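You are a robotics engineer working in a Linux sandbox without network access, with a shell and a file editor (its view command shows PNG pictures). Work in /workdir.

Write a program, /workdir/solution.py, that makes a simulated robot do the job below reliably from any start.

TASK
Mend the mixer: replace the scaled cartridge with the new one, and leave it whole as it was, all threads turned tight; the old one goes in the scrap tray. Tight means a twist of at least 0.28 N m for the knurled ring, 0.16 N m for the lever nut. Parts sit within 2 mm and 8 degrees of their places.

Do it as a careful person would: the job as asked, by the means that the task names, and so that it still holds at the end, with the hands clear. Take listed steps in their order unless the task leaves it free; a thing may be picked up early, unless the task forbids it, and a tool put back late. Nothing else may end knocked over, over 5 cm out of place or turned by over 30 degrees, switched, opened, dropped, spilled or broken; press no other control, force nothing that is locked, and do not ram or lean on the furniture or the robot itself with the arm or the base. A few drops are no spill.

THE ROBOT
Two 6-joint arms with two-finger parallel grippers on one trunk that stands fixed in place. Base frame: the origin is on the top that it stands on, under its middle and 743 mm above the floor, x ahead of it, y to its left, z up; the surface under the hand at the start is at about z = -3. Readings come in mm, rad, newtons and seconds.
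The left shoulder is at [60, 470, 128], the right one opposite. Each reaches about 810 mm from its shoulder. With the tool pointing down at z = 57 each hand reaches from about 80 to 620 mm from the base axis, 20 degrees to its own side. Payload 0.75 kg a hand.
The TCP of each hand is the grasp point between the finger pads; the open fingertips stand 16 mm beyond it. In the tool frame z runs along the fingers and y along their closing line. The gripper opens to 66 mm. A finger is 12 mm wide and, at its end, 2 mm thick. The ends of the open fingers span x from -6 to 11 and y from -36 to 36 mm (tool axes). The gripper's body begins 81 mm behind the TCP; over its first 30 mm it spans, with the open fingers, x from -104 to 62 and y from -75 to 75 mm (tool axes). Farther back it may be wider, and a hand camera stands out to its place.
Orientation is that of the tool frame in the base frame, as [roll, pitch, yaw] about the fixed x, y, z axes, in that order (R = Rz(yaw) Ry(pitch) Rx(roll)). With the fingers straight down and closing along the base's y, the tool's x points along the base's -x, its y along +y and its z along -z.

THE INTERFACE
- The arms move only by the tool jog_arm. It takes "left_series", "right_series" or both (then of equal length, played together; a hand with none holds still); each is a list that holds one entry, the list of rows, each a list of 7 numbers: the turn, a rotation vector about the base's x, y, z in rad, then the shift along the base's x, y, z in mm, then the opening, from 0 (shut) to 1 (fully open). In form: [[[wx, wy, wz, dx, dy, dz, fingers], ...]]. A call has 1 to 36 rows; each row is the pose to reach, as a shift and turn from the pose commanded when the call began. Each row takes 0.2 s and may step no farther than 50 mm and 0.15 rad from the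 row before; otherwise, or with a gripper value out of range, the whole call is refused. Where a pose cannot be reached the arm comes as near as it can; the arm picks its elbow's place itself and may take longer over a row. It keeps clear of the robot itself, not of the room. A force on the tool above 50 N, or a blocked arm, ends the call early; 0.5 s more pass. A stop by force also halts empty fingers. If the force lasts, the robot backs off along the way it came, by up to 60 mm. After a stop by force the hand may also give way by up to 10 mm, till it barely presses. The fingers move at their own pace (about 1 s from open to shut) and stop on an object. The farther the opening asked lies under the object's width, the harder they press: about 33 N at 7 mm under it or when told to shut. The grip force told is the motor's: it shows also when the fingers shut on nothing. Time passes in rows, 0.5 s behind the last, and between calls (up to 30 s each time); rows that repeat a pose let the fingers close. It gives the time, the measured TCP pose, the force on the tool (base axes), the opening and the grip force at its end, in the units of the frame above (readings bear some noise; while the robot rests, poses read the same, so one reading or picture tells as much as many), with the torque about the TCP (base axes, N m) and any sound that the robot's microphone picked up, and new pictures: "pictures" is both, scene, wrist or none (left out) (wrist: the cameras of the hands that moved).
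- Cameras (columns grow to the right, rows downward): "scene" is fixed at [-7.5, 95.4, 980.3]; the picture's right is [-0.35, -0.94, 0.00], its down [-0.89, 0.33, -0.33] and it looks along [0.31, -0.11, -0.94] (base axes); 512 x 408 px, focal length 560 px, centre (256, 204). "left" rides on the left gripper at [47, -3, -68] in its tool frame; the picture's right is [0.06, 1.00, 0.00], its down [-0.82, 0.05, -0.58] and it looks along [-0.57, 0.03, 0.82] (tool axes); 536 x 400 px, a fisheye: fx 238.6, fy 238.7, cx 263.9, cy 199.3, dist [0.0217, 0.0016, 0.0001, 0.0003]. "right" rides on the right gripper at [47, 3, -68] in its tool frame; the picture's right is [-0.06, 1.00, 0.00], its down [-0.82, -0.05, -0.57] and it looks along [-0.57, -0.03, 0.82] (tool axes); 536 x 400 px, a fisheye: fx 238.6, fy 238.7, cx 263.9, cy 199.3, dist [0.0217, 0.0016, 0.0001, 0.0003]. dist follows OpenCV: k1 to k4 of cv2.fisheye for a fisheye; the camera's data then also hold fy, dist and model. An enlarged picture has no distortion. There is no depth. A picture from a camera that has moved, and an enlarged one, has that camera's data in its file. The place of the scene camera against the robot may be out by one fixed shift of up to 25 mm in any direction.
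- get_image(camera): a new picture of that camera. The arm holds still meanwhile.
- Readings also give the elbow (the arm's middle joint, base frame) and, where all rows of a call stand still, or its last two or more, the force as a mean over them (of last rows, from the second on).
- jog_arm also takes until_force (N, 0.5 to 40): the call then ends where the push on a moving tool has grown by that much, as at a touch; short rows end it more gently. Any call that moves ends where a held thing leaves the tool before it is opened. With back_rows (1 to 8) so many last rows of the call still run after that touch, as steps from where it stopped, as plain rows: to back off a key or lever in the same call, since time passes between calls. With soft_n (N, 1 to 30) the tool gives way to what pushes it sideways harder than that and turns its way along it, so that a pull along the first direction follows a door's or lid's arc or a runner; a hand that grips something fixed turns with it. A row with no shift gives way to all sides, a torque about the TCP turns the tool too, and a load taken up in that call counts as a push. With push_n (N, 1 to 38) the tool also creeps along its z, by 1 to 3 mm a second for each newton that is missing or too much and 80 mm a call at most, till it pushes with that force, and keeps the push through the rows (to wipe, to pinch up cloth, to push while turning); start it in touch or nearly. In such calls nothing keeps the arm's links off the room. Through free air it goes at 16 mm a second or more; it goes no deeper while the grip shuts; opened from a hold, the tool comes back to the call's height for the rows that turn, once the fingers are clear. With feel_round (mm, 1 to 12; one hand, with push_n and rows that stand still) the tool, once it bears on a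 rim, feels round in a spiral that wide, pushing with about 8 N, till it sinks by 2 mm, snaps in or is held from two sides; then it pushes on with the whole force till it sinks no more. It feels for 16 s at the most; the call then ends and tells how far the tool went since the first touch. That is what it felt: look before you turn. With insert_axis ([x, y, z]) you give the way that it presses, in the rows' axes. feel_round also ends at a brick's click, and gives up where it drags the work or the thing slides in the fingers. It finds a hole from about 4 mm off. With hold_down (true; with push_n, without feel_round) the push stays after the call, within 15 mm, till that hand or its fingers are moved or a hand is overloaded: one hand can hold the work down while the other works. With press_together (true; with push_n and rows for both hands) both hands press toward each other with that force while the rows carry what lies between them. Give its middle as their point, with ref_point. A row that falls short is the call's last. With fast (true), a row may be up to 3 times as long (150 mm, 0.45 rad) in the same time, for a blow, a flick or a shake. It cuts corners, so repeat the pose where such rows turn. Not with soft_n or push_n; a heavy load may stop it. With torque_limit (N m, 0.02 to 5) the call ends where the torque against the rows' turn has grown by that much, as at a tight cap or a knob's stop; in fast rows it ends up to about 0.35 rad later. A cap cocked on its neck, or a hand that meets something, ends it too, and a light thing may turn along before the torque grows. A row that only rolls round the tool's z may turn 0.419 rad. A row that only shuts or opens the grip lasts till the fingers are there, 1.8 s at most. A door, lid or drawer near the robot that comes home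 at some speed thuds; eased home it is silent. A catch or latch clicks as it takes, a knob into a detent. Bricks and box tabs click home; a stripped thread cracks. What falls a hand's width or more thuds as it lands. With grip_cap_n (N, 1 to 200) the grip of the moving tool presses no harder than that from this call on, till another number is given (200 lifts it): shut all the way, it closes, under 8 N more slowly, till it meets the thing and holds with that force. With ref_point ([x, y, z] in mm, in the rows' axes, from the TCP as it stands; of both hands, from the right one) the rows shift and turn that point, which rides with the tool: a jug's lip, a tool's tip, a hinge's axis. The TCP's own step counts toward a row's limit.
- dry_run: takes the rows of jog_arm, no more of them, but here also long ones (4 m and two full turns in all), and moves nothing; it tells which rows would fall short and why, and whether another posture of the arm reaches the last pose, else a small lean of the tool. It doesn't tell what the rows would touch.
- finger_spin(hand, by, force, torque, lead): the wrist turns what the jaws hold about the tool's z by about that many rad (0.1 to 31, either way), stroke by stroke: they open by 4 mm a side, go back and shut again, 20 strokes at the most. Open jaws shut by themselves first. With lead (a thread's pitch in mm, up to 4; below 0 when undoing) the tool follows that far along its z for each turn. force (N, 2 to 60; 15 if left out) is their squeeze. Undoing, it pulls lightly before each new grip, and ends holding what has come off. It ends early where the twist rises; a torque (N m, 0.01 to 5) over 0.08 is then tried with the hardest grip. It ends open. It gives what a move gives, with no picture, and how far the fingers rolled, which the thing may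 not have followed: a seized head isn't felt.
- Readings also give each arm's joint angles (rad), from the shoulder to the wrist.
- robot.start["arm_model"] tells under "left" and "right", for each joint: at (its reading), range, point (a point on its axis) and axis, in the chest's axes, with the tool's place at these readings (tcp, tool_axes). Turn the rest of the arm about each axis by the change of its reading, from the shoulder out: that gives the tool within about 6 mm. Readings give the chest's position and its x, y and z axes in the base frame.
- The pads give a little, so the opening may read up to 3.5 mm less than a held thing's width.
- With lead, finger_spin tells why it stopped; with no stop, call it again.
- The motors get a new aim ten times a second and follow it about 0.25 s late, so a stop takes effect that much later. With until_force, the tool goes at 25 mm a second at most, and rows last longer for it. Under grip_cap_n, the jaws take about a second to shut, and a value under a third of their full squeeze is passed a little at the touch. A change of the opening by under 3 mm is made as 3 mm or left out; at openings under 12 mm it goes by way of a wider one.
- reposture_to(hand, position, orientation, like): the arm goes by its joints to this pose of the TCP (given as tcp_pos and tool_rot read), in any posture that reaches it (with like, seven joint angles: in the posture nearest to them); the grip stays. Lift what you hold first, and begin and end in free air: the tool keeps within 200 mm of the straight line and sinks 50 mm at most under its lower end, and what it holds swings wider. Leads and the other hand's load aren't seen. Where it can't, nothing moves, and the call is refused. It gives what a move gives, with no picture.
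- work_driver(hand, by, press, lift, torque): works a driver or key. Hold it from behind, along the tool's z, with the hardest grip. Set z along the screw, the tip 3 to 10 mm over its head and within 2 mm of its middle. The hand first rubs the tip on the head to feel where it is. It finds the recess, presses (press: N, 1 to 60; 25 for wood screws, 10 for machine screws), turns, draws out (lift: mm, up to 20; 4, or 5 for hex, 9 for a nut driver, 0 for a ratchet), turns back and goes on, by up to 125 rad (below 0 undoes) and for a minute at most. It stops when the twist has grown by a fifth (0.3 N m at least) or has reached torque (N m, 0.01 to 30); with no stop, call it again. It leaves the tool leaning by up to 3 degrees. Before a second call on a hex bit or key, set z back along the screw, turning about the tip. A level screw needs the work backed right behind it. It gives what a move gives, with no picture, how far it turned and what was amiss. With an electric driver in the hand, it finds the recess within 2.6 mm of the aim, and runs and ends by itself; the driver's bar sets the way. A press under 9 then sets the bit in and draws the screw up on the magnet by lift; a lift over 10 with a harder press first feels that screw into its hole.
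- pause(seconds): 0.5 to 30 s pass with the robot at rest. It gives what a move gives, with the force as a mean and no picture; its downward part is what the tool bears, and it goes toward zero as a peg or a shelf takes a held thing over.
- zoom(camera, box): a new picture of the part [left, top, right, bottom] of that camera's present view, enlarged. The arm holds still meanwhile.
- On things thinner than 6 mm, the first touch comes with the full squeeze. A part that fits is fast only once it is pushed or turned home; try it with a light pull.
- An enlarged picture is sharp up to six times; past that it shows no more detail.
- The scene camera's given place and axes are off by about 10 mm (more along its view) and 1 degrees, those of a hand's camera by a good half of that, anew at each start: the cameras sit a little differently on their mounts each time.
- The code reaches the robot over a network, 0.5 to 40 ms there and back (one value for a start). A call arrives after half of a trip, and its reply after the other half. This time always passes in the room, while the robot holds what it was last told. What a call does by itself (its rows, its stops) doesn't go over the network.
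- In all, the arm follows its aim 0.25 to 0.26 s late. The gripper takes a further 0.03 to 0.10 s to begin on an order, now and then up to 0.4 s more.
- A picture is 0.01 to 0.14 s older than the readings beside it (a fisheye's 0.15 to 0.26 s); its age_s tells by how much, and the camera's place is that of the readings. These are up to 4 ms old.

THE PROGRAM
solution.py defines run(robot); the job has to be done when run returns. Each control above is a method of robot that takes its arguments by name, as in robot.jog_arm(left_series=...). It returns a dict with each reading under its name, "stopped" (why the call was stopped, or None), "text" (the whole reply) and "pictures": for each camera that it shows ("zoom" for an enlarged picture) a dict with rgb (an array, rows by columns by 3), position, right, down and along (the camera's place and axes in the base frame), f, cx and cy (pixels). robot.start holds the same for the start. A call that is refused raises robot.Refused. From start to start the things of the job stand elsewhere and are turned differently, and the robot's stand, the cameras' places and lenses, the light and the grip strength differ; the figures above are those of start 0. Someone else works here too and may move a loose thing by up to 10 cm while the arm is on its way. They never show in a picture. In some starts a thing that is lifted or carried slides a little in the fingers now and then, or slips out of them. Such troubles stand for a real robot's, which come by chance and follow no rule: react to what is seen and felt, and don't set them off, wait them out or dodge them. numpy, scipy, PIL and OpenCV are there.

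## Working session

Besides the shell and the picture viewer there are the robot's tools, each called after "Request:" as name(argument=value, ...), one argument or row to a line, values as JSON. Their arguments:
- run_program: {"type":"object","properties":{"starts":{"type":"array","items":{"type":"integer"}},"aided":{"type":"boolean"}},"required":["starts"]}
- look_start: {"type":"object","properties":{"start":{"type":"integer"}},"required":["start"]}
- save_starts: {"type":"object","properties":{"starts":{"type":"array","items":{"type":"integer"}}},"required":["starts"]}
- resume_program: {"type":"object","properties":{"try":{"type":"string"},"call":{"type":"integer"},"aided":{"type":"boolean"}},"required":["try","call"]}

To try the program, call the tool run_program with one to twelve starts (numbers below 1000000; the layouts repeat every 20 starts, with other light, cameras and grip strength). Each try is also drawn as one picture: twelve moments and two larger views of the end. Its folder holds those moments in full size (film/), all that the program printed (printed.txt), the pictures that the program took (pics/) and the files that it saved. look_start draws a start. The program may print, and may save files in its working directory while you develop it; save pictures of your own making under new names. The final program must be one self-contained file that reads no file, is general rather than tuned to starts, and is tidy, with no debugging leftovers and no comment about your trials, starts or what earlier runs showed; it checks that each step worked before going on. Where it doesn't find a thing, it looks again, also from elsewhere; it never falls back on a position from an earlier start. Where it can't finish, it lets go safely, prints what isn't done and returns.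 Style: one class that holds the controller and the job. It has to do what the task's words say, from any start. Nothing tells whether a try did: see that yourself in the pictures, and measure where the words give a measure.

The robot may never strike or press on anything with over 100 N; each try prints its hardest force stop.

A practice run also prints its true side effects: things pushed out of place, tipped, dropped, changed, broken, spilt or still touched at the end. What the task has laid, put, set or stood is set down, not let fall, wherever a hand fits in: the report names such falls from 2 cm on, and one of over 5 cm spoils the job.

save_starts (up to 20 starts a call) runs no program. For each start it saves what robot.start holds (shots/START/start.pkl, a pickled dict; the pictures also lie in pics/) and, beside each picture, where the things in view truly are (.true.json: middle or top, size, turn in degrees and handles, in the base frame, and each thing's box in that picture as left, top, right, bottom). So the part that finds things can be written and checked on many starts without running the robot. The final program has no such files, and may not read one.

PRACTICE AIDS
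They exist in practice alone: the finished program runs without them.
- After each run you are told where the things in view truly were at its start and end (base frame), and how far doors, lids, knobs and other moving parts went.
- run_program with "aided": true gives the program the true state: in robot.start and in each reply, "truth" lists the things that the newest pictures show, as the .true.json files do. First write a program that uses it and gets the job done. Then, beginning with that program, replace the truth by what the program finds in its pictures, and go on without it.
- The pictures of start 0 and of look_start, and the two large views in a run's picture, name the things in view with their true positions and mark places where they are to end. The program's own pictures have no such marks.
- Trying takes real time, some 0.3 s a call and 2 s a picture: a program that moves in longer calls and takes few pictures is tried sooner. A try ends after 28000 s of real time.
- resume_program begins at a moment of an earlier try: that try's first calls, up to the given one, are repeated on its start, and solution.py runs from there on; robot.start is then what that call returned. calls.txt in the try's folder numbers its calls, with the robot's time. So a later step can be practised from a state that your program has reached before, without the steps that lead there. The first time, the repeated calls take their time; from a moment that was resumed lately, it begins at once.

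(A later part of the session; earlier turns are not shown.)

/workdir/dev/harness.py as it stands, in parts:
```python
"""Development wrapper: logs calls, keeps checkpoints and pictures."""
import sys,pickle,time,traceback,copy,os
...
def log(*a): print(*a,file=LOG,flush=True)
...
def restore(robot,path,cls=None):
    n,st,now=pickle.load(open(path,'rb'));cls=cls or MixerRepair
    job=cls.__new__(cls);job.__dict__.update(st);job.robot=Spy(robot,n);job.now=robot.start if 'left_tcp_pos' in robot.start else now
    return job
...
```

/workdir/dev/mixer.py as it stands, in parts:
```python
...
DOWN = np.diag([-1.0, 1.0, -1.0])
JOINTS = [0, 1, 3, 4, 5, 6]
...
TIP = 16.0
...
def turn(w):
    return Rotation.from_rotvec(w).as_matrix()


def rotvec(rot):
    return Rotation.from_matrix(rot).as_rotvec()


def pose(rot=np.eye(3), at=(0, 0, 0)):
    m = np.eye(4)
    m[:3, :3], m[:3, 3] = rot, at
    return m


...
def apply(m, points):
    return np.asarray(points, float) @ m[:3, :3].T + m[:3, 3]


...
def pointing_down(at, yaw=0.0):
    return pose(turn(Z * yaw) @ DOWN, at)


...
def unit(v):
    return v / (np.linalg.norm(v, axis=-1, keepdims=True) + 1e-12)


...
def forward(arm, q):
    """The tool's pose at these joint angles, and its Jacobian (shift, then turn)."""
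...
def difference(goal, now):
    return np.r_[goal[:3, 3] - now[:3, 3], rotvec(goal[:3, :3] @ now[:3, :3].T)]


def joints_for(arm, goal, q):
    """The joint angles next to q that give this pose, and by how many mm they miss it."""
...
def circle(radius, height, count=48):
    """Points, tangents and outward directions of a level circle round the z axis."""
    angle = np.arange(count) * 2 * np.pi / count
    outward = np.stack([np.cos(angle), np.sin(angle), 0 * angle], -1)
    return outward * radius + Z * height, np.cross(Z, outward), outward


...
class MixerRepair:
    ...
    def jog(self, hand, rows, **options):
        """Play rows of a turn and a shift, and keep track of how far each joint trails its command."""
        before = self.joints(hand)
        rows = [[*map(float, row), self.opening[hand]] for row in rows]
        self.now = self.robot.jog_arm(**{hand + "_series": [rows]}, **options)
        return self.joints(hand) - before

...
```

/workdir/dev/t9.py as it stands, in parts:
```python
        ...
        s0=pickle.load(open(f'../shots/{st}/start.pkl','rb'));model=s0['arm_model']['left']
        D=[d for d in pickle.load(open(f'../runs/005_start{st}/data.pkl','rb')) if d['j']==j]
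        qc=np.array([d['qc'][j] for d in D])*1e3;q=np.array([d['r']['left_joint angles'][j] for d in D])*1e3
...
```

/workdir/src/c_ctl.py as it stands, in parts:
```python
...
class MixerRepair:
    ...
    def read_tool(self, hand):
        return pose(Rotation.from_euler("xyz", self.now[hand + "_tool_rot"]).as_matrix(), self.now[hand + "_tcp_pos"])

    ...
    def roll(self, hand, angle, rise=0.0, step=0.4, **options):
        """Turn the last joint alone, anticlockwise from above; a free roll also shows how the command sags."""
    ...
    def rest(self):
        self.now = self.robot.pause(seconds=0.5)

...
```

View /workdir/m.png

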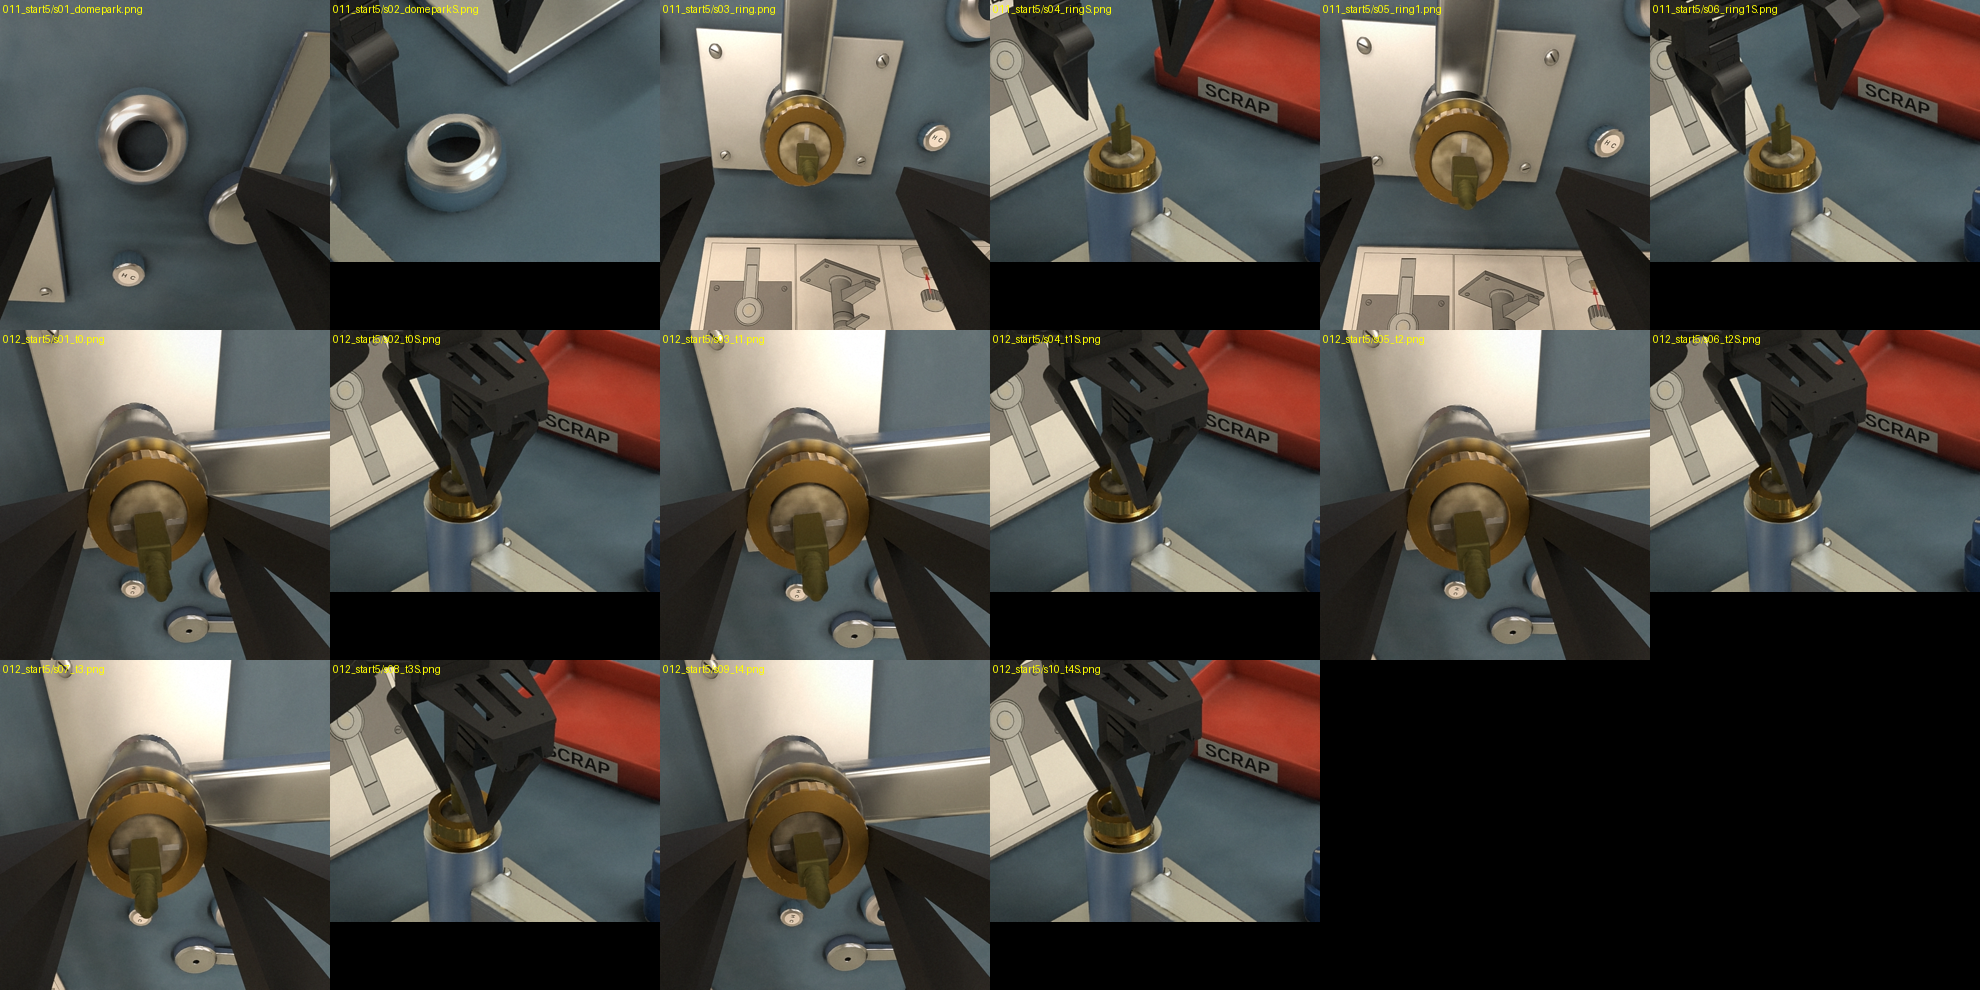

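```bash
cd /workdir && cat > solution.py <<'EOF'
import sys; sys.path.insert(0,'/workdir/dev')
from harness import *
def run(robot):
    job=restore(robot,'/workdir/runs/006_start5/cp_cal.pkl');h='left';R=job.robot
    rng=np.random.default_rng(1);D=[]
    for base in ([321,79,230],[200,200,220],[250,-20,200]):
        C=pointing_down(base,0.1)
        r=R.reposture_to(hand=h,position=list(map(float,base)),orientation=list(Rotation.from_matrix(C[:3,:3]).as_euler('xyz')));job.now=r
        log(r['text'])
        C0=C.copy()
        for i in range(60):
            s=rng.choice([1,3,8])
            G=pose(turn(rng.normal(size=3)*0.002*s)@C[:3,:3],C[:3,3]+rng.normal(size=3)*s-0.15*(C[:3,3]-C0[:3,3]))
            d=np.roll(difference(G,C),3)
            job.jog(h,[d]*int(rng.choice([1,1,4])));C=G
            D.append((C.copy(),{a:b for a,b in job.now.items() if a!='pictures'}))
            if i==3 or i==4: log(job.now['text'])
            if i%5==0:
                job.rest();D.append((C.copy(),{a:b for a,b in job.now.items() if a!='pictures'}))
    pickle.dump((job.arm,D),open('data.pkl','wb'))
    log(job.now['text'])
    for dz in (0.2,0.4,0.6,1,1.5,2,3):
        try: job.jog(h,[np.r_[C[:3,2]*0.41,0,0,dz]]);job.jog(h,[np.r_[-C[:3,2]*0.41,0,0,-dz]]);log('ok',dz)
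        except robot.Refused as e: log(dz,e)
    for e in (0.02,0.04,0.06,0.1,.2):
        try: job.jog(h,[np.r_[unit(C[:3,2]+X*e)*0.41,0,0,0]]);job.jog(h,[np.r_[-unit(C[:3,2]+X*e)*0.41,0,0,0]]);log('ok',e)
        except robot.Refused as x: log(e,x)
EOF
```

```text
(no output)
```

Request:
resume_program(
  try="006_start5",
  call=35,
)

```text
start 5: the program crashed; ended at 173 s after 147 calls; force stops 0; side effects: none; picture: runs/013_start5/film.png
truly, at the start (base frame, mm): new cartridge middle [273.0, -53.0, 42.0], turned -56.0 degrees; mixer lever middle [288.0, 76.0, 139.0], turned -85.0 degrees; dome cover middle [321.0, 79.0, 117.0], turned -85.0 degrees; lever nut middle [321.0, 79.0, 153.0], turned 29.0 degrees; scrap tray top [459.0, -159.0, 3.0], turned -158.0 degrees; leaflet middle [547.0, 210.0, 131.0], turned -84.0 degrees; scrap tray middle [459.0, -159.0, 14.0], turned -158.0 degrees
truly, at the end (base frame, mm): new cartridge middle [273.0, -53.0, 42.0], turned -56.0 degrees; mixer lever middle [288.0, 76.0, 139.0], turned -85.0 degrees; dome cover middle [321.0, 79.0, 117.0], turned -85.0 degrees; lever nut middle [321.0, 79.0, 153.0], turned 29.0 degrees; scrap tray top [459.0, -159.0, 3.0], turned -158.0 degrees; scrap tray middle [459.0, -159.0, 14.0], turned -158.0 degrees; leaflet middle [547.0, 210.0, 131.0], turned -84.0 degrees
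Traceback (most recent call last):
  File "solution.py", line 8, in run
    r=R.reposture_to(hand=h,position=list(map(float,base)),orientation=list(Rotation.from_matrix(C[:3,:3]).as_euler('xyz')));job.now=r
  File "/workdir/dev/harness.py", line 17, in g
    r=f(**k);s._t(r)
Refused: it found no way there; nothing moved
```

```bash
cd /workdir && cat runs/013_start5/log.txt | cut -c1-250
```

```text
  [36] reposture_to {'hand': 'left', 'position': [321.0, 79.0, 230.0], 'orientation': [np.float64(-3.141592653589793), np.float64(0.0), np.float64(-3.0415926535897935)]} stopped: None | 
time_s: 40.1
left_tcp_pos: [320.3, 78.9, 215.7]
left_tool_rot: [3.112, -0.007, -3.039]
left_ft_force: [-1.9, 2.9, -4.3]
left_torque: [-0.11, -0.13, 0.03]
left_finger_gap: 65.7
left_grip_force: 0.0
left_joint angles: [0.986, 0.426, 0.0, 1.014, -0.007, 1.731, 1.089]
left_elbow: [158.2, 321.0, 377.0]
right_tcp_pos: [274.3, -83.3, 299.0]
right_tool_rot: [-3.122, -0.01, -3.129]
right_ft_force: [-2.8, -5.3, -4.8]
right_torque: [-0.01, 0.07, 0.03]
right_finger_gap: 66.0
right_grip_force: 0.0
right_joint angles: [1.065, 0.394, 0.0, 0.778, 0.0, 1.991, 1.052]
right_elbow: [142.0, -321.0, 382.1]
chest position: [-0.1, 0.2, 128.2]
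chest axes: [[1.0, 0.0, 0.0], [0.0, 1.0, 0.0], [0.0, 0.0, 1.0]]
time_s: 44.0
left_tcp_pos: [321.5, 80.3, 218.4]
left_tool_rot: [3.114, -0.014, -3.049]
left_ft_force: [-2.3, 3.9, -3.1]
left_torque: [-0.11, -0.13, 0.02]
left_finger_gap: 65.7
left_grip_force: 0.1
left_joint angles: [0.981, 0.426, 0.0, 1.005, 0.0, 1.74, 1.072]
left_elbow: [159.0, 322.1, 377.1]
right_tcp_pos: [274.3, -83.3, 299.0]
right_tool_rot: [-3.122, -0.01, -3.129]
right_ft_force: [-3.0, -5.1, -5.3]
right_torque: [0.0, 0.06, 0.02]
right_finger_gap: 66.0
right_grip_force: 0.0
right_joint angles: [1.065, 0.394, 0.0, 0.778, 0.0, 1.991, 1.052]
right_elbow: [142.0, -321.0, 382.1]
left joints allow a turn about the tool's z of: [4.014, -1.92]
chest position: [-0.1, 0.2, 128.2]
chest axes: [[1.0, 0.0, 0.0], [0.0, 1.0, 0.0], [0.0, 0.0, 1.0]]
time_s: 44.9
left_tcp_pos: [320.4, 91.0, 217.7]
left_tool_rot: [3.1, -0.052, -3.068]
left_ft_force: [6.1, -9.5, 3.1]
left_torque: [-0.13, -0.09, 0.04]
left_finger_gap: 65.7
left_grip_force: 0.1
left_joint angles: [0.958, 0.412, 0.0, 1.031, 0.024, 1.761, 1.035]
left_elbow: [159.9, 326.9, 379.0]
right_tcp_pos: [274.3, -83.3, 299.0]
right_tool_rot: [-3.122, -0.01, -3.129]
right_ft_force: [-3.5, -5.0, -4.5]
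right_torque: [0.0, 0.04, 0.03]
right_finger_gap: 66.0
right_grip_force: 0.0
right_joint angles: [1.065, 0.394, 0.0, 0.778, 0.0, 1.991, 1.052]
right_elbow: [142.0, -321.0, 382.1]
left joints allow a turn about the tool's z of: [4.014, -1.92]
chest position: [-0.1, 0.2, 128.2]
chest axes: [[1.0, 0.0, 0.0], [0.0, 1.0, 0.0], [0.0, 0.0, 1.0]]
  [109] reposture_to {'hand': 'left', 'position': [200.0, 200.0, 220.0], 'orientation': [np.float64(-3.141592653589793), np.float64(0.0), np.float64(-3.0415926535897935)]} stopped: None | 
time_s: 106.8
left_tcp_pos: [202.1, 199.7, 214.7]
left_tool_rot: [3.124, -0.003, -3.037]
left_ft_force: [2.4, -5.8, 1.7]
left_torque: [0.12, 0.02, 0.02]
left_finger_gap: 65.7
left_grip_force: 0.0
left_joint angles: [1.089, -0.164, 0.0, 1.799, -0.002, 1.524, 1.194]
left_elbow: [64.0, 460.8, 434.1]
right_tcp_pos: [274.3, -83.3, 299.1]
right_tool_rot: [-3.122, -0.01, -3.129]
right_ft_force: [-3.7, -4.3, -3.4]
right_torque: [0.02, 0.02, 0.07]
right_finger_gap: 66.0
right_grip_force: 0.0
right_joint angles: [1.065, 0.394, 0.0, 0.778, 0.0, 1.991, 1.052]
right_elbow: [142.0, -321.0, 382.1]
chest position: [-0.1, 0.2, 128.2]
chest axes: [[1.0, 0.0, 0.0], [0.0, 1.0, 0.0], [0.0, 0.0, 1.0]]
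time_s: 110.6
left_tcp_pos: [204.5, 200.5, 213.4]
left_tool_rot: [3.129, -0.007, -3.035]
left_ft_force: [1.8, -4.1, 2.3]
left_torque: [0.16, 0.02, 0.05]
left_finger_gap: 65.7
left_grip_force: 0.0
left_joint angles: [1.077, -0.166, 0.0, 1.805, 0.003, 1.517, 1.183]
left_elbow: [64.0, 462.0, 434.1]
right_tcp_pos: [274.4, -83.3, 299.1]
right_tool_rot: [-3.122, -0.01, -3.129]
right_ft_force: [-3.2, -4.0, -3.7]
right_torque: [0.03, 0.01, -0.01]
right_finger_gap: 66.0
right_grip_force: 0.1
right_joint angles: [1.065, 0.394, 0.0, 0.778, 0.0, 1.991, 1.052]
right_elbow: [142.0, -321.0, 382.1]
left joints allow a turn about the tool's z of: [4.189, -1.745]
chest position: [-0.1, 0.2, 128.2]
chest axes: [[1.0, 0.0, 0.0], [0.0, 1.0, 0.0], [0.0, 0.0, 1.0]]
time_s: 111.9
left_tcp_pos: [204.1, 200.7, 213.4]
left_tool_rot: [3.129, -0.01, -3.033]
left_ft_force: [1.0, -1.1, 0.2]
left_mean force: [1.09, -2.15, 0.33]
left_torque: [-0.11, -0.12, -0.01]
left_finger_gap: 65.7
left_grip_force: 0.1
left_joint angles: [1.077, -0.166, 0.0, 1.805, 0.005, 1.518, 1.183]
left_elbow: [64.0, 462.0, 434.1]
right_tcp_pos: [274.4, -83.3, 299.1]
right_tool_rot: [-3.122, -0.01, -3.129]
right_ft_force: [-2.5, -5.5, -2.5]
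right_mean force: [-3.06, -5.05, -3.86]
right_torque: [0.02, 0.03, 0.05]
right_finger_gap: 66.0
right_grip_force: 0.0
right_joint angles: [1.065, 0.394, 0.0, 0.778, 0.0, 1.991, 1.052]
right_elbow: [142.0, -321.0, 382.1]
left joints allow a turn about the tool's z of: [4.189, -1.745]
chest position: [-0.1, 0.2, 128.2]
chest axes: [[1.0, 0.0, 0.0], [0.0, 1.0, 0.0], [0.0, 0.0, 1.0]]
```

```bash
cd /workdir && python3 - <<'EOF'
s=open('solution.py').read()
s=s.replace('''    for base in ([321,79,230],[200,200,220],[250,-20,200]):
        C=pointing_down(base,0.1)
        r=R.reposture_to(hand=h,position=list(map(float,base)),orientation=list(Rotation.from_matrix(C[:3,:3]).as_euler('xyz')));job.now=r
        log(r['text'])
''','''    C=pointing_down([321,79,230],0.1)
    job.now=R.reposture_to(hand=h,position=[321,79,230],orientation=list(Rotation.from_matrix(C[:3,:3]).as_euler('xyz')))
    for base in ([321,79,230],[200,220,220],[150,260,80],[150,260,230],[220,-10,220]):
        G=pointing_down(base,0.1);d=np.roll(difference(G,C),3);job.jog(h,[d*(k+1)/10 for k in range(10)]);C=G
''').replace("            if i==3 or i==4: log(job.now['text'])\n","").replace("    log(job.now['text'])\n","")
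open('solution.py','w').write(s)
EOF
```

```text
(no output)
```

Request:
resume_program(
  try="006_start5",
  call=35,
)

```text
start 5: the program ran to its end; ended at 391 s after 388 calls; force stops 0; side effects: none; picture: runs/014_start5/film.png
truly, at the start (base frame, mm): new cartridge middle [273.0, -53.0, 42.0], turned -56.0 degrees; mixer lever middle [288.0, 76.0, 139.0], turned -85.0 degrees; dome cover middle [321.0, 79.0, 117.0], turned -85.0 degrees; lever nut middle [321.0, 79.0, 153.0], turned 29.0 degrees; scrap tray top [459.0, -159.0, 3.0], turned -158.0 degrees; leaflet middle [547.0, 210.0, 131.0], turned -84.0 degrees; scrap tray middle [459.0, -159.0, 14.0], turned -158.0 degrees
truly, at the end (base frame, mm): new cartridge middle [273.0, -53.0, 42.0], turned -56.0 degrees; mixer lever middle [288.0, 76.0, 139.0], turned -85.0 degrees; dome cover middle [321.0, 79.0, 117.0], turned -85.0 degrees; lever nut middle [321.0, 79.0, 153.0], turned 29.0 degrees; scrap tray top [459.0, -159.0, 3.0], turned -158.0 degrees; scrap tray middle [459.0, -159.0, 14.0], turned -158.0 degrees; leaflet middle [547.0, 210.0, 131.0], turned -84.0 degrees
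```

```bash
cd /workdir && cat runs/014_start5/log.txt | cut -c1-250; cat > dev/t_lag.py <<'EOF'
import sys,pickle;sys.path.insert(0,'/workdir/dev')
from mixer import *
np.set_printoptions(precision=2,suppress=True,linewidth=200)
arms,D=pickle.load(open(sys.argv[1],'rb'));arm=arms['left']
E=[];T=[];Q=[];QC=[]
for C,n in D:
    read=pose(Rotation.from_euler("xyz",n["left_tool_rot"]).as_matrix(),n["left_tcp_pos"])
    q=joints_for(arm,read,np.array(n['left_joint angles'])[JOINTS])[0];qc=joints_for(arm,C,q)[0]
    J=forward(arm,q)[1];J[:3]/=1000
    T.append(J.T@np.r_[n['left_ft_force'],n['left_torque']]);E.append((qc-q)*1e3);Q.append(q);QC.append(qc)
E,T,Q,QC=map(np.array,(E,T,Q,QC));N=len(E)//5
for b in range(5):
    s=slice(b*N,(b+1)*N);print('base',b,Q[s].mean(0))
    for j in range(6):
        A=np.c_[T[s,j],np.ones(N)];c=np.linalg.lstsq(A,E[s,j],rcond=None)[0]
        print('  j',j,'slope mrad/Nm %.2f off %.1f'%tuple(c),'res %.2f'%np.std(A@c-E[s,j]),'raw %.2f'%E[s,j].std(),'range',np.percentile(E[s,j],[0,100]),'tau',np.percentile(T[s,j],[0,100]))
pickle.dump((E,T,Q,QC),open('/tmp/lag.pkl','wb'))
EOF
python3 dev/t_lag.py runs/014_start5/data.pkl
```

```text
  [36] reposture_to {'hand': 'left', 'position': [321, 79, 230], 'orientation': [np.float64(-3.141592653589793), np.float64(0.0), np.float64(-3.0415926535897935)]} stopped: None | 
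ok 0.2
ok 0.4
ok 0.6
ok 1
ok 1.5
2 row 1 steps farther than a row can; nothing moved
3 row 1 steps farther than a row can; nothing moved
ok 0.02
ok 0.04
ok 0.06
ok 0.1
ok 0.2
base 0 [ 1.02  0.41  1.06 -0.05  1.69  1.13]
  j 0 slope mrad/Nm 0.33 off -0.4 res 3.07 raw 3.07 range [-6.14  5.23] tau [-0.52  0.61]
  j 1 slope mrad/Nm 7.15 off -22.2 res 9.48 raw 10.90 range [-36.65   2.01] tau [-0.9   1.76]
  j 2 slope mrad/Nm -2.65 off -8.5 res 5.55 raw 7.82 range [-27.3    7.81] tau [-2.99  2.89]
  j 3 slope mrad/Nm -7.00 off 0.1 res 3.01 raw 3.11 range [-6.52  7.66] tau [-0.26  0.29]
  j 4 slope mrad/Nm 0.51 off 0.0 res 4.06 raw 4.13 range [-8.09  9.36] tau [-2.16  1.85]
  j 5 slope mrad/Nm -69.76 off -0.2 res 4.24 raw 4.56 range [-9.56  9.16] tau [-0.05  0.05]
base 1 [ 1.06 -0.23  1.88  0.04  1.5   1.13]
  j 0 slope mrad/Nm -8.06 off -1.7 res 4.60 raw 4.82 range [-10.3   11.09] tau [-0.43  0.5 ]
  j 1 slope mrad/Nm -1.41 off -10.3 res 7.24 raw 7.26 range [-22.88   1.8 ] tau [-0.56  1.09]
  j 2 slope mrad/Nm -4.51 off -9.6 res 3.53 raw 6.88 range [-26.59   5.66] tau [-2.13  2.25]
  j 3 slope mrad/Nm 0.67 off 1.3 res 3.22 raw 3.22 range [-5.23  7.66] tau [-0.31  0.29]
  j 4 slope mrad/Nm 1.04 off 0.6 res 4.26 raw 4.32 range [-7.41 12.82] tau [-1.2   1.04]
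  j 5 slope mrad/Nm -9.85 off -1.2 res 4.79 raw 4.80 range [-10.84  10.43] tau [-0.04  0.05]
base 2 [ 1.17 -0.29  2.41  0.    1.04  1.25]
  j 0 slope mrad/Nm -24.90 off -1.8 res 5.74 raw 6.53 range [-12.44  10.79] tau [-0.29  0.27]
  j 1 slope mrad/Nm 3.77 off -6.2 res 5.57 raw 5.71 range [-18.19   4.09] tau [-0.6   0.82]
  j 2 slope mrad/Nm -4.58 off -7.2 res 3.62 raw 7.13 range [-20.39   5.83] tau [-2.15  2.23]
  j 3 slope mrad/Nm -12.34 off 0.4 res 4.34 raw 4.55 range [-9.95 10.05] tau [-0.26  0.23]
  j 4 slope mrad/Nm -0.53 off -1.4 res 4.63 raw 4.65 range [-11.29   8.91] tau [-1.39  1.16]
  j 5 slope mrad/Nm 8.78 off -2.2 res 7.51 raw 7.52 range [-18.23  12.  ] tau [-0.07  0.08]
base 3 [ 1.14 -0.43  1.97  0.06  1.61  1.24]
  j 0 slope mrad/Nm -1.68 off -1.3 res 5.20 raw 5.21 range [-12.15  10.44] tau [-0.29  0.28]
  j 1 slope mrad/Nm -0.55 off -5.8 res 5.36 raw 5.37 range [-20.59   3.32] tau [-0.68  0.78]
  j 2 slope mrad/Nm -4.64 off -7.0 res 3.95 raw 6.88 range [-18.53   7.81] tau [-1.97  2.25]
  j 3 slope mrad/Nm -1.86 off 1.2 res 3.28 raw 3.29 range [-6.33  8.86] tau [-0.25  0.29]
  j 4 slope mrad/Nm -1.01 off -3.2 res 4.14 raw 4.18 range [-10.33   7.79] tau [-1.15  0.98]
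  j 5 slope mrad/Nm -35.96 off -0.8 res 5.91 raw 5.97 range [-14.4   12.86] tau [-0.05  0.06]
base 4 [1.27 0.54 0.83 0.   1.82 1.41]
  j 0 slope mrad/Nm -13.12 off -42.2 res 19.35 raw 19.83 range [-66.49   2.77] tau [-1.23  0.51]
  j 1 slope mrad/Nm 27.87 off 125.8 res 67.14 raw 73.52 range [  2.76 443.94] tau [-3.51  1.72]
  j 2 slope mrad/Nm -6.62 off -263.0 res 129.29 raw 130.15 range [-715.55    0.  ] tau [-3.21  2.97]
  j 3 slope mrad/Nm 15.19 off 26.2 res 9.71 raw 9.86 range [-4.23 47.41] tau [-0.4  0.2]
  j 4 slope mrad/Nm -1.43 off 130.9 res 66.71 raw 66.76 range [-18.74 306.94] tau [-2.8   2.54]
  j 5 slope mrad/Nm -97.14 off -21.6 res 14.45 raw 17.55 range [-67.18  16.92] tau [-0.06  0.48]
```

```bash
cd /workdir && cat dev/plot.py; cat > /tmp/p.py <<'EOF'
import pickle,numpy as np,cv2
E,T,Q,QC=pickle.load(open('/tmp/lag.pkl','rb'))
W,H=1800,190
img=np.full((6*H,W,3),255,np.uint8)
n=72
for j in range(6):
    a=QC[:n,j]*1e3;b=Q[:n,j]*1e3;b=b+ (a-b).mean();lo=min(a.min(),b.min());hi=max(a.max(),b.max())
    for v,c in((a,(0,0,255)),(b,(255,0,0))):
        p=np.c_[np.arange(n)*(W-20)/n+10,j*H+H-10-(v-lo)/(hi-lo)*(H-20)].astype(np.int32)
        cv2.polylines(img,[p],False,c,1,cv2.LINE_AA)
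        for x in p: cv2.circle(img,tuple(map(int,x)),2,c,-1)
    cv2.putText(img,f'j{j} span {hi-lo:.0f} mrad',(5,j*H+15),0,.5,(0,0,0))
cv2.imwrite('/workdir/m.png',img)
np.set_printoptions(precision=1,suppress=True,linewidth=200)
for i in range(1,45): print(i,'dcmd',(QC[i]-QC[i-1])[:5]*1e3,'dq',(Q[i]-Q[i-1])[:5]*1e3,'err',E[i,:5])
EOF
python3 /tmp/p.py
```

```text
import numpy as np, cv2
def plot(series,w=330,h=240,title=''):
    im=np.full((h,w,3),255,np.uint8)
    X=np.concatenate([s[0] for s in series]);Y=np.concatenate([s[1] for s in series])
    x0,x1,y0,y1=X.min(),X.max()+1e-9,Y.min(),Y.max()+1e-9
    f=lambda x,y:(int(35+(x-x0)/(x1-x0)*(w-45)),int(h-20-(y-y0)/(y1-y0)*(h-40)))
    cols=[(200,0,0),(0,150,0),(0,0,220),(0,150,200),(150,0,150),(0,0,0)]
    if y0<0<y1: cv2.line(im,f(x0,0),f(x1,0),(200,200,200))
    for k,(x,y) in enumerate(series):
        p=[f(a,b) for a,b in zip(x,y)]
        for a,b in zip(p,p[1:]): cv2.line(im,a,b,cols[k%6],1,cv2.LINE_AA)
        for a in p: cv2.circle(im,a,2,cols[k%6],-1)
    for t,p in((f'{y1:.3g}',(0,24)),(f'{y0:.3g}',(0,h-20)),(f'{x0:.3g}',(30,h-5)),(f'{x1:.3g}',(w-40,h-5)),(title,(60,12))): cv2.putText(im,t,p,0,.4,(0,0,0),1,cv2.LINE_AA)
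    return im
1 dcmd [ 0.  0. -0.  0.  0.] dq [-1.  -0.  -3.7 -0.   3.7] err [ -3.2 -11.4  -7.6   1.   -2.6]
2 dcmd [ 0.8  4.8 -7.9  0.1  4.1] dq [ 0. -0.  0. -0. -0.] err [ -2.3  -6.6 -15.5   1.    1.4]
3 dcmd [ 2.8 -0.8  0.4 -0.6  1.4] dq [-0.1  0.9 -2.8 -0.   1.9] err [  0.5  -8.3 -12.4   0.4   0.9]
4 dcmd [ 3.9 -1.9  3.8  0.2  1.3] dq [ 0.2 -2.2  3.1  0.1 -3.2] err [  4.2  -8.  -11.7   0.6   5.4]
5 dcmd [-25.5 -43.8  51.3  25.5  14.9] dq [-17.7 -15.5  38.3  19.4  13.6] err [ -3.6 -36.2   1.3   6.8   6.8]
6 dcmd [  8.8  15.1 -15.   -6.2  -8.5] dq [ 1.6 -0.3 -2.2  1.   3. ] err [  3.6 -20.9 -11.4  -0.4  -4.7]
7 dcmd [-0.  0. -0. -0.  0.] dq [ 1.4 -0.2 -2.9 -1.  -1. ] err [  2.2 -20.7  -8.5   0.5  -3.7]
8 dcmd [  2.5  13.8 -37.3   7.5  10. ] dq [  2.2  -0.1 -25.5   2.4   0.2] err [  2.4  -6.8 -20.3   5.6   6.2]
9 dcmd [ 0.9 -3.2 11.7 -1.8 -8.9] dq [-0.1 -0.2 -0.8  0.2 -1.3] err [ 3.3 -9.9 -7.8  3.7 -1.4]
10 dcmd [  3.9 -19.3  58.5 -16.7 -50.7] dq [  4.6  -1.6  44.8 -12.1 -44.5] err [  2.6 -27.5   5.9  -0.9  -7.6]
11 dcmd [  3.9  27.8 -48.7  -3.   20.3] dq [  4.    9.9 -33.6  -0.9  17.4] err [ 2.6 -9.6 -9.1 -3.  -4.8]
12 dcmd [-0.7 -4.1  6.  -1.  -3.4] dq [ 0.8  1.9 -3.1 -5.2 -1.8] err [  1.  -15.6   0.    1.2  -6.3]
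13 dcmd [-0.  0. -0.  0.  0.] dq [-0.1 -0.4  0.6 -0.  -0.2] err [  1.1 -15.2  -0.6   1.2  -6.1]
14 dcmd [ 15.1  42.  -36.5  -5.2 -10.9] dq [ 11.6  31.  -19.9   0.1 -14.7] err [  4.6  -4.2 -17.2  -4.1  -2.3]
15 dcmd [-1.9 -6.3  1.1 -1.8  5.6] dq [0. 0. 0. 0. 0.] err [  2.7 -10.5 -16.1  -5.9   3.3]
16 dcmd [ 11.9 -21.7  29.8  -1.1  -9.3] dq [13.5 -0.7 14.  -7.1 -3.7] err [  1.  -31.5  -0.3   0.1  -2.3]
17 dcmd [-2.6 -4.6 -0.8 -1.5  5.2] dq [ 0.3 -2.9  3.7  0.  -0.8] err [ -1.9 -33.2  -4.8  -1.4   3.7]
18 dcmd [ 11.4  -4.3   0.6 -13.9 -20.7] dq [  5.4  -6.6   0.9 -12.1 -15.9] err [  4.1 -30.8  -5.1  -3.2  -1.1]
19 dcmd [-0. -0.  0. -0. -0.] dq [ 0.1  0.4 -0.6 -0.   0.2] err [  4.  -31.2  -4.5  -3.2  -1.3]
20 dcmd [  5.9 -26.   66.9  -6.9 -28.9] dq [  4.7 -26.4  61.9  -8.6 -23.8] err [  5.2 -30.7   0.5  -1.5  -6.4]
21 dcmd [-5.8 -6.7  8.2 -4.  -0.9] dq [-0.5 -6.5  8.7 -2.4 -2.4] err [ -0.  -30.9   0.   -3.1  -4.9]
22 dcmd [-1.5 -0.9 -2.6 -2.   3.5] dq [-2.3 -0.5  0.5 -1.8  1.3] err [  0.7 -31.3  -3.1  -3.3  -2.7]
23 dcmd [ 0.2 -1.6  1.6 -1.2 -1.2] dq [-0.1 -0.4  0.6 -0.  -0.2] err [  1.  -32.6  -2.   -4.6  -3.7]
24 dcmd [ -1.7   6.8 -14.4  -1.6   9.9] dq [-0.7  0.2 -3.9 -0.9  5.5] err [ -0.  -25.9 -12.5  -5.3   0.8]
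25 dcmd [-0.  0. -0. -0.  0.] dq [ 0.   0.  -0.4 -0.   0.4] err [ -0.  -26.  -12.1  -5.3   0.4]
26 dcmd [ 24.4  13.4  -0.2 -19.  -17.4] dq [ 22.1  -0.1   0.6 -19.5 -18.4] err [  2.2 -12.4 -12.9  -4.8   1.4]
27 dcmd [ 40.4 -22.5   5.1 -30.3  33.3] dq [ 42.4  -0.   -0.4 -29.7  30.3] err [  0.2 -34.9  -7.4  -5.3   4.4]
28 dcmd [-19.7 -15.8  19.8   3.3  -7.8] dq [-16.4 -17.5   8.5  -2.2   0.2] err [ -3.1 -33.1   3.9   0.2  -3.7]
29 dcmd [ -6.6  -7.3  54.4   0.4 -49.6] dq [ -3.7  -5.6  50.5   0.2 -45.2] err [ -6.1 -34.9   7.8   0.4  -8.1]
30 dcmd [-11.7   4.1 -15.8  -4.2   4.4] dq [-11.6   1.1  -1.9  -6.9   0.7] err [ -6.1 -31.8  -6.    3.   -4.4]
31 dcmd [0. 0. 0. 0. 0.] dq [0. 0. 0. 0. 0.] err [ -6.1 -31.8  -6.    3.   -4.4]
32 dcmd [ 13.2  21.9   1.8 -11.3  22.4] dq [ 4.8 -0.6 -0.3 -5.3 22. ] err [ 2.2 -9.3 -3.9 -2.9 -3.9]
33 dcmd [ 27.8 -35.4  84.5  22.3 -42.1] dq [ 34.4 -12.5  77.6  11.6 -41.5] err [ -4.4 -32.2   3.    7.7  -4.5]
34 dcmd [-15.4   8.2 -25.5   0.2  16.8] dq [-14.4   0.2  -9.    0.4  10.5] err [ -5.4 -24.2 -13.5   7.4   1.9]
35 dcmd [ -9.8  16.6 -39.2   0.1  20.4] dq [-12.4   2.4 -43.6   5.3  24.2] err [ -2.8 -10.   -9.1   2.2  -1.9]
36 dcmd [ -4.2  11.3 -28.6  -0.   15.5] dq [ -3.5   7.  -22.1   2.2  11.5] err [ -3.5  -5.7 -15.6   0.    2.1]
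37 dcmd [ 0.  0. -0. -0.  0.] dq [ 0.1  0.4 -0.9  0.   0.5] err [ -3.6  -6.1 -14.7   0.    1.5]
38 dcmd [ -6.2   9.4 -25.2   0.1  14.7] dq [ -7.5  10.5 -26.2   0.3  13.2] err [ -2.3  -7.1 -13.7  -0.2   3. ]
39 dcmd [ -0.4   4.7 -17.9  -1.7  11. ] dq [ -0.4   9.2 -25.4  -1.   18. ] err [ -2.3 -11.7  -6.2  -1.   -3.9]
40 dcmd [ -1.5   9.1 -24.6  -3.2  12.6] dq [ -0.8   3.7 -11.7   0.6   3.8] err [ -3.   -6.3 -19.1  -4.8   4.8]
41 dcmd [ -2.6   9.7 -27.7   1.1  16. ] dq [ -2.1   8.4 -28.5  -0.   14.7] err [ -3.5  -4.9 -18.4  -3.7   6.1]
42 dcmd [-7.1  2.9 -8.8  7.9 -0.7] dq [ -5.    7.7 -19.3  -0.3  11.2] err [-5.6 -9.8 -7.9  4.5 -5.7]
43 dcmd [ 0.  0. -0.  0.  0.] dq [ 0.   0.1 -0.4 -0.   0.4] err [-5.6 -9.8 -7.5  4.5 -6.1]
44 dcmd [-1.8 -1.5 -3.1  1.9  3.8] dq [-5.2 -1.1  2.   8.1 -1.4] err [ -2.2 -10.2 -12.6  -1.7  -0.9]
```

View /workdir/m.png

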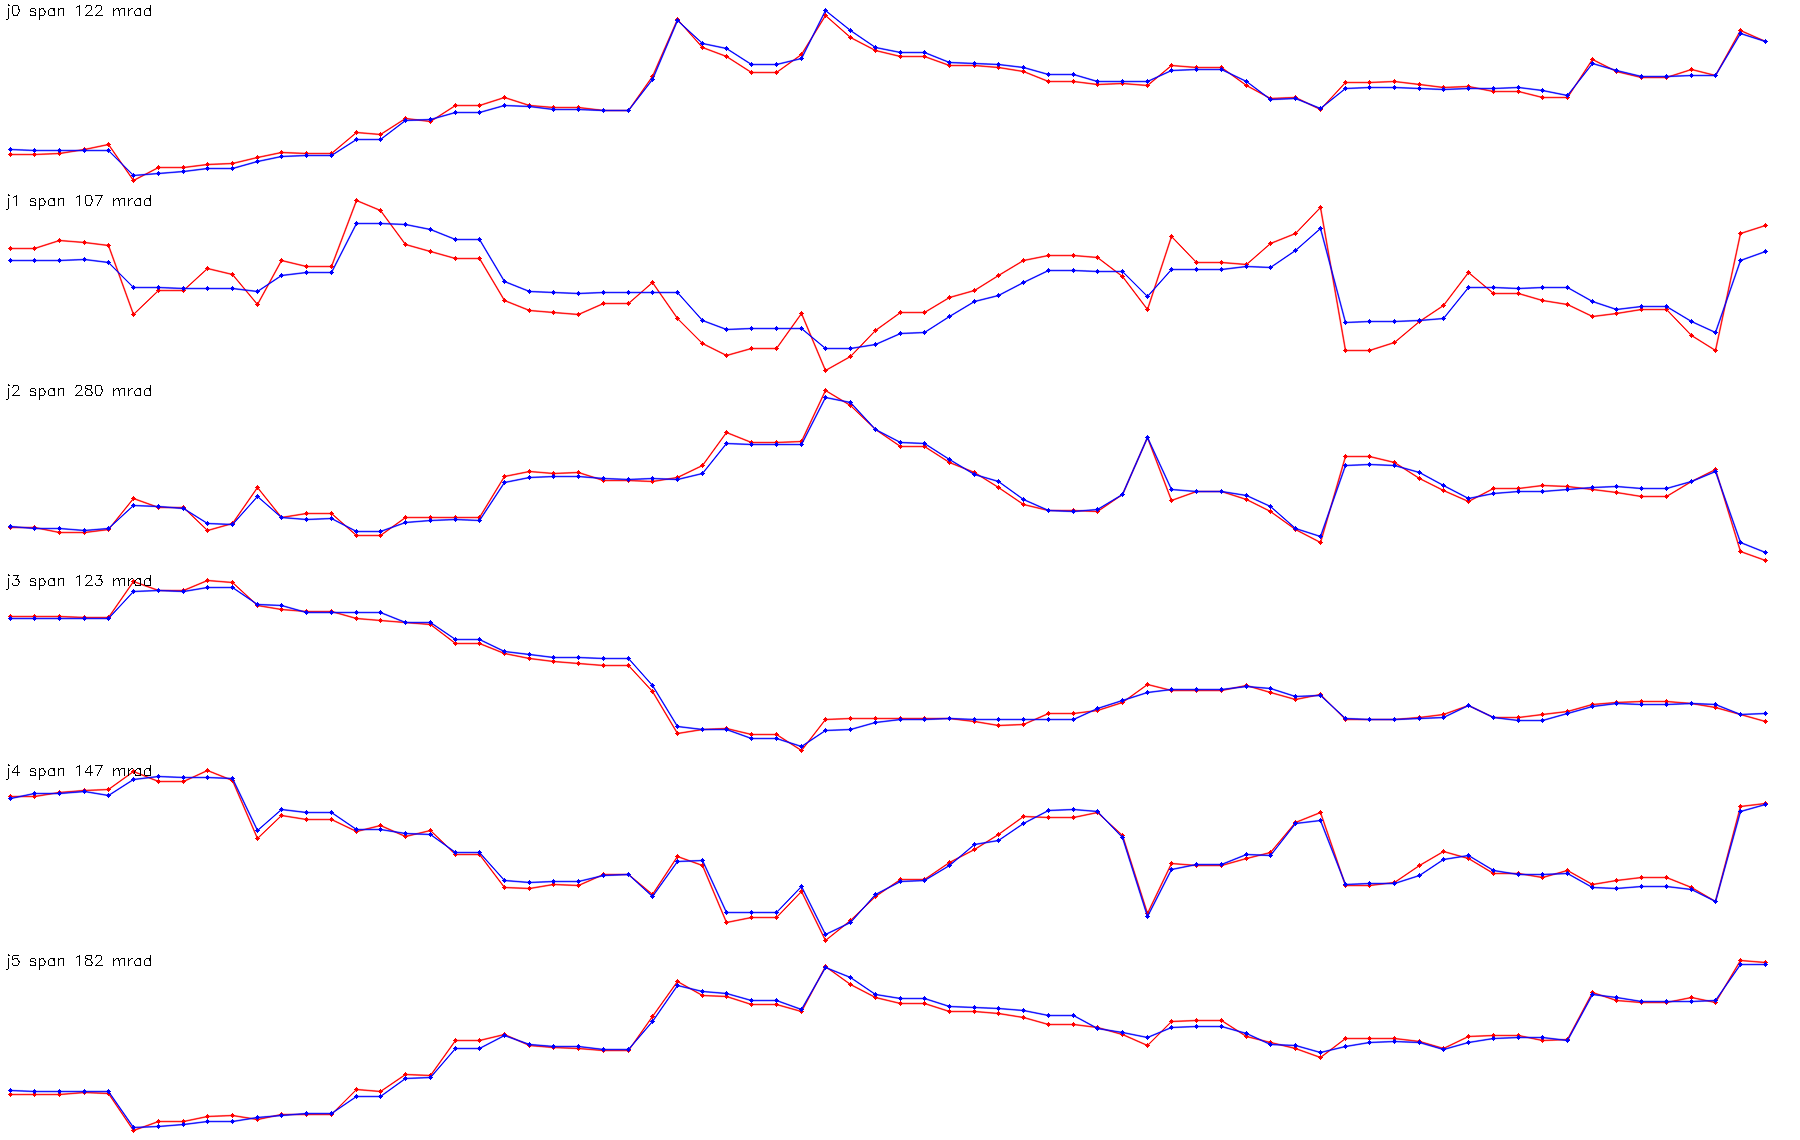

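```bash
cd /workdir && cat > /tmp/p.py <<'EOF'
import sys,pickle;sys.path.insert(0,'/workdir/dev')
from mixer import *
np.set_printoptions(precision=2,suppress=True,linewidth=200)
E,T,Q,QC=pickle.load(open('/tmp/lag.pkl','rb'))
arms,D=pickle.load(open('runs/014_start5/data.pkl','rb'));arm=arms['left']
print(arm['axes'],arm['points'],arm['range'],arm['at'],arm['chest'])
dq=np.vstack([np.zeros(6),np.diff(Q,axis=0)])*1e3
for b in range(4):
    s=slice(b*72,(b+1)*72);J=forward(arm,Q[s].mean(0))[1]
    print('base',b,'dz/dq',J[2].round(0))
    for j in range(6):
        up=E[s,j][dq[s,j]>4];dn=E[s,j][dq[s,j]<-4]
        print('   j',j,'centre %.1f half %.1f  sd %.1f %.1f n %d %d'%((np.median(up)+np.median(dn))/2,(np.median(up)-np.median(dn))/2,up.std(),dn.std(),len(up),len(dn)))
import glob
for i in range(20):
    st=pickle.load(open(f'shots/{i}/start.pkl','rb'))
    print(i,*[(st[h+'_tcp_pos'],st[h+'_tool_rot']) for h in('left','right')])
EOF
python3 /tmp/p.py
```

```text
[[ 0.    0.   -1.  ]
 [ 0.77  0.64  0.  ]
 [ 0.77  0.64  0.  ]
 [-0.62  0.74 -0.27]
 [ 0.77  0.64 -0.  ]
 [ 0.01 -0.01  1.  ]] [[ 60.  470.  -48. ]
 [ 60.  470.    0. ]
 [124.8 392.6 288.7]
 [248.3 245.1 343.7]
 [310.  171.4 371.2]
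 [308.8 172.7 266.4]] [[-3.05  3.05]
 [-1.82  1.22]
 [ 0.03  3.11]
 [-3.05  3.05]
 [-1.83  2.2 ]
 [-3.05  3.05]] [0.87 0.14 1.15 0.   1.87 0.87] [ -0.1   0.2 128.2]
base 0 dz/dq [  -0. -469. -294.   -9.    4.    0.]
   j 0 centre -0.1 half 2.7  sd 2.3 1.8 n 13 13
   j 1 centre -18.3 half 12.5  sd 3.7 4.0 n 13 13
   j 2 centre -8.6 half 8.6  sd 5.5 5.2 n 15 21
   j 3 centre -0.0 half 1.2  sd 3.3 2.3 n 9 13
   j 4 centre 0.3 half 1.3  sd 4.2 3.6 n 20 13
   j 5 centre 0.2 half 4.2  sd 3.1 3.1 n 14 17
base 1 dz/dq [  -0. -285. -296.    7.    3.   -0.]
   j 0 centre -0.2 half 3.7  sd 3.5 2.8 n 14 26
   j 1 centre -8.3 half 8.5  sd 1.8 2.5 n 12 16
   j 2 centre -9.7 half 8.3  sd 2.7 4.9 n 14 12
   j 3 centre 1.1 half 3.8  sd 1.6 1.5 n 13 10
   j 4 centre -0.7 half 2.3  sd 4.6 3.9 n 21 20
   j 5 centre 0.2 half 3.6  sd 3.4 3.4 n 15 30
base 2 dz/dq [  -0. -226. -256.   -0.    2.    0.]
   j 0 centre -1.5 half 6.1  sd 5.0 4.7 n 18 17
   j 1 centre -6.1 half 4.8  sd 3.5 2.8 n 18 13
   j 2 centre -8.6 half 8.2  sd 2.5 3.1 n 12 12
   j 3 centre 0.4 half 3.1  sd 2.8 2.7 n 10 11
   j 4 centre -1.1 half 1.7  sd 3.0 3.9 n 10 21
   j 5 centre -2.9 half 6.1  sd 6.3 5.3 n 19 13
base 3 dz/dq [  -0. -226. -297.   11.    2.   -0.]
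   j 0 centre -0.8 half 3.3  sd 5.2 4.4 n 15 28
   j 1 centre -5.9 half 5.1  sd 2.4 2.6 n 16 17
   j 2 centre -7.1 half 6.5  sd 2.1 3.7 n 17 13
   j 3 centre 1.4 half 0.5  sd 3.0 3.7 n 14 7
   j 4 centre -1.9 half 3.0  sd 3.1 2.8 n 17 24
   j 5 centre 1.3 half 3.6  sd 6.2 5.2 n 15 27
0 ([277.1, 79.8, 297.8], [3.126, -0.009, 3.137]) ([264.0, -116.0, 298.3], [-3.13, -0.006, -3.14])
1 ([292.6, 354.1, 300.5], [3.136, -0.012, 3.14]) ([300.5, -469.0, 325.0], [3.138, -0.011, 3.141])
2 ([264.5, 116.4, 296.3], [3.126, -0.007, 3.136]) ([273.8, -91.4, 296.8], [-3.129, -0.011, -3.138])
3 ([312.6, 165.1, 298.2], [3.129, -0.009, 3.14]) ([274.0, -91.8, 317.9], [-3.126, -0.009, -3.138])
4 ([270.5, 228.0, 335.1], [3.131, -0.01, 3.138]) ([300.8, -470.4, 324.8], [3.141, -0.011, 3.138])
5 ([307.5, 173.8, 299.3], [3.13, -0.01, 3.14]) ([276.0, -83.0, 299.0], [-3.128, -0.008, -3.136])
6 ([297.2, 190.7, 299.1], [3.131, -0.009, 3.138]) ([281.9, -62.1, 298.3], [-3.126, -0.009, -3.136])
7 ([261.7, 121.9, 299.8], [3.126, -0.007, 3.138]) ([281.2, -63.4, 299.6], [-3.126, -0.007, -3.138])
8 ([310.7, 168.5, 298.5], [3.128, -0.011, 3.136]) ([271.5, -97.3, 299.0], [-3.131, -0.008, -3.137])
9 ([322.8, 265.7, 295.7], [3.133, -0.01, 3.14]) ([300.3, -469.9, 324.6], [-3.141, -0.012, 3.14])
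10 ([255.1, 332.5, 360.8], [3.134, -0.009, 3.141]) ([300.5, -469.7, 324.5], [3.142, -0.012, -3.14])
11 ([305.7, 177.3, 292.1], [3.129, -0.009, 3.138]) ([300.5, -469.9, 324.9], [-3.14, -0.01, -3.142])
12 ([297.8, 190.5, 293.1], [3.129, -0.009, 3.138]) ([277.3, -80.0, 291.6], [-3.128, -0.009, -3.136])
13 ([331.3, 368.8, 300.4], [3.135, -0.012, -3.141]) ([300.5, -470.3, 325.0], [-3.14, -0.01, -3.14])
14 ([310.5, 280.8, 301.0], [3.133, -0.009, 3.14]) ([300.7, -470.4, 324.4], [-3.14, -0.012, -3.14])
15 ([282.0, 214.2, 300.0], [3.131, -0.008, 3.138]) ([276.5, -81.7, 298.6], [-3.126, -0.008, -3.138])
16 ([278.3, 219.5, 296.0], [3.129, -0.009, 3.14]) ([300.3, -469.4, 324.5], [3.14, -0.012, -3.138])
17 ([321.5, 267.3, 294.6], [3.133, -0.011, 3.14]) ([278.9, -73.3, 293.0], [-3.126, -0.009, -3.137])
18 ([308.6, 172.5, 294.7], [3.129, -0.008, 3.14]) ([277.7, -78.3, 293.5], [-3.126, -0.007, -3.136])
19 ([313.3, 277.4, 297.2], [3.131, -0.012, 3.14]) ([284.5, -49.9, 296.1], [-3.126, -0.009, -3.138])
```

```bash
cd /workdir && cat > solution.py <<'EOF'
import sys; sys.path.insert(0,'/workdir/dev')
from harness import *
def run(robot):
    job=restore(robot,'/workdir/runs/006_start5/cp_cal.pkl');h='left';R=job.robot
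    job.now=R.reposture_to(hand=h,position=[300,110,230],orientation=[np.pi,0,np.pi])
    def P(): m=job.read_tool(h);return np.r_[apply(m,Z*TIP),rotvec(m[:3,:3]@DOWN.T)*1e3]
    def test(name,rows,n=12,**k):
        A=[];B=[];t=job.now['time_s']
        for i in range(n):
            job.jog(h,[-np.array(r) for r in rows],**k);B.append(P());job.jog(h,rows,**k);A.append(P())
        A=np.array(A)[1:];B=np.array(B)[1:]
        log(name,'sd',A.std(0),'sd back',B.std(0),'step',(A-B).mean(0),'dt',round((job.now['time_s']-t)/n/2,2))
    z=np.array([0,0,0,0,0,-1.])
    test('1 row 20',[z*20])
    test('10 rows 20',[z*2*(k+1) for k in range(10)])
    test('1+5 rows 20',[z*20]*6)
    test('1 row 3',[z*3])
    test('1 row .5',[z*.5])
    test('1 row .05',[z*.05])
    test('until',[z*20],n=8,until_force=30)
    x=np.array([0,0,0,1.,0,0])
    test('x 3',[x*3]);test('x 10',[x*10])
    r=np.array([0,0,1.,0,0,0])
    test('roll',[r*.4*(k+1) for k in range(3)])
EOF
```

```text
(no output)
```

Request:
resume_program(
  try="006_start5",
  call=35,
)

```text
start 5: the program ran to its end; ended at 290 s after 233 calls; force stops 0; side effects: none; picture: runs/015_start5/film.png
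truly, at the start (base frame, mm): new cartridge middle [273.0, -53.0, 42.0], turned -56.0 degrees; mixer lever middle [288.0, 76.0, 139.0], turned -85.0 degrees; dome cover middle [321.0, 79.0, 117.0], turned -85.0 degrees; lever nut middle [321.0, 79.0, 153.0], turned 29.0 degrees; scrap tray top [459.0, -159.0, 3.0], turned -158.0 degrees; leaflet middle [547.0, 210.0, 131.0], turned -84.0 degrees; scrap tray middle [459.0, -159.0, 14.0], turned -158.0 degrees
truly, at the end (base frame, mm): new cartridge middle [273.0, -53.0, 42.0], turned -56.0 degrees; mixer lever middle [288.0, 76.0, 139.0], turned -85.0 degrees; dome cover middle [321.0, 79.0, 117.0], turned -85.0 degrees; lever nut middle [321.0, 79.0, 153.0], turned 29.0 degrees; scrap tray top [459.0, -159.0, 3.0], turned -158.0 degrees; leaflet middle [547.0, 210.0, 131.0], turned -84.0 degrees; scrap tray middle [459.0, -159.0, 14.0], turned -158.0 degrees
```

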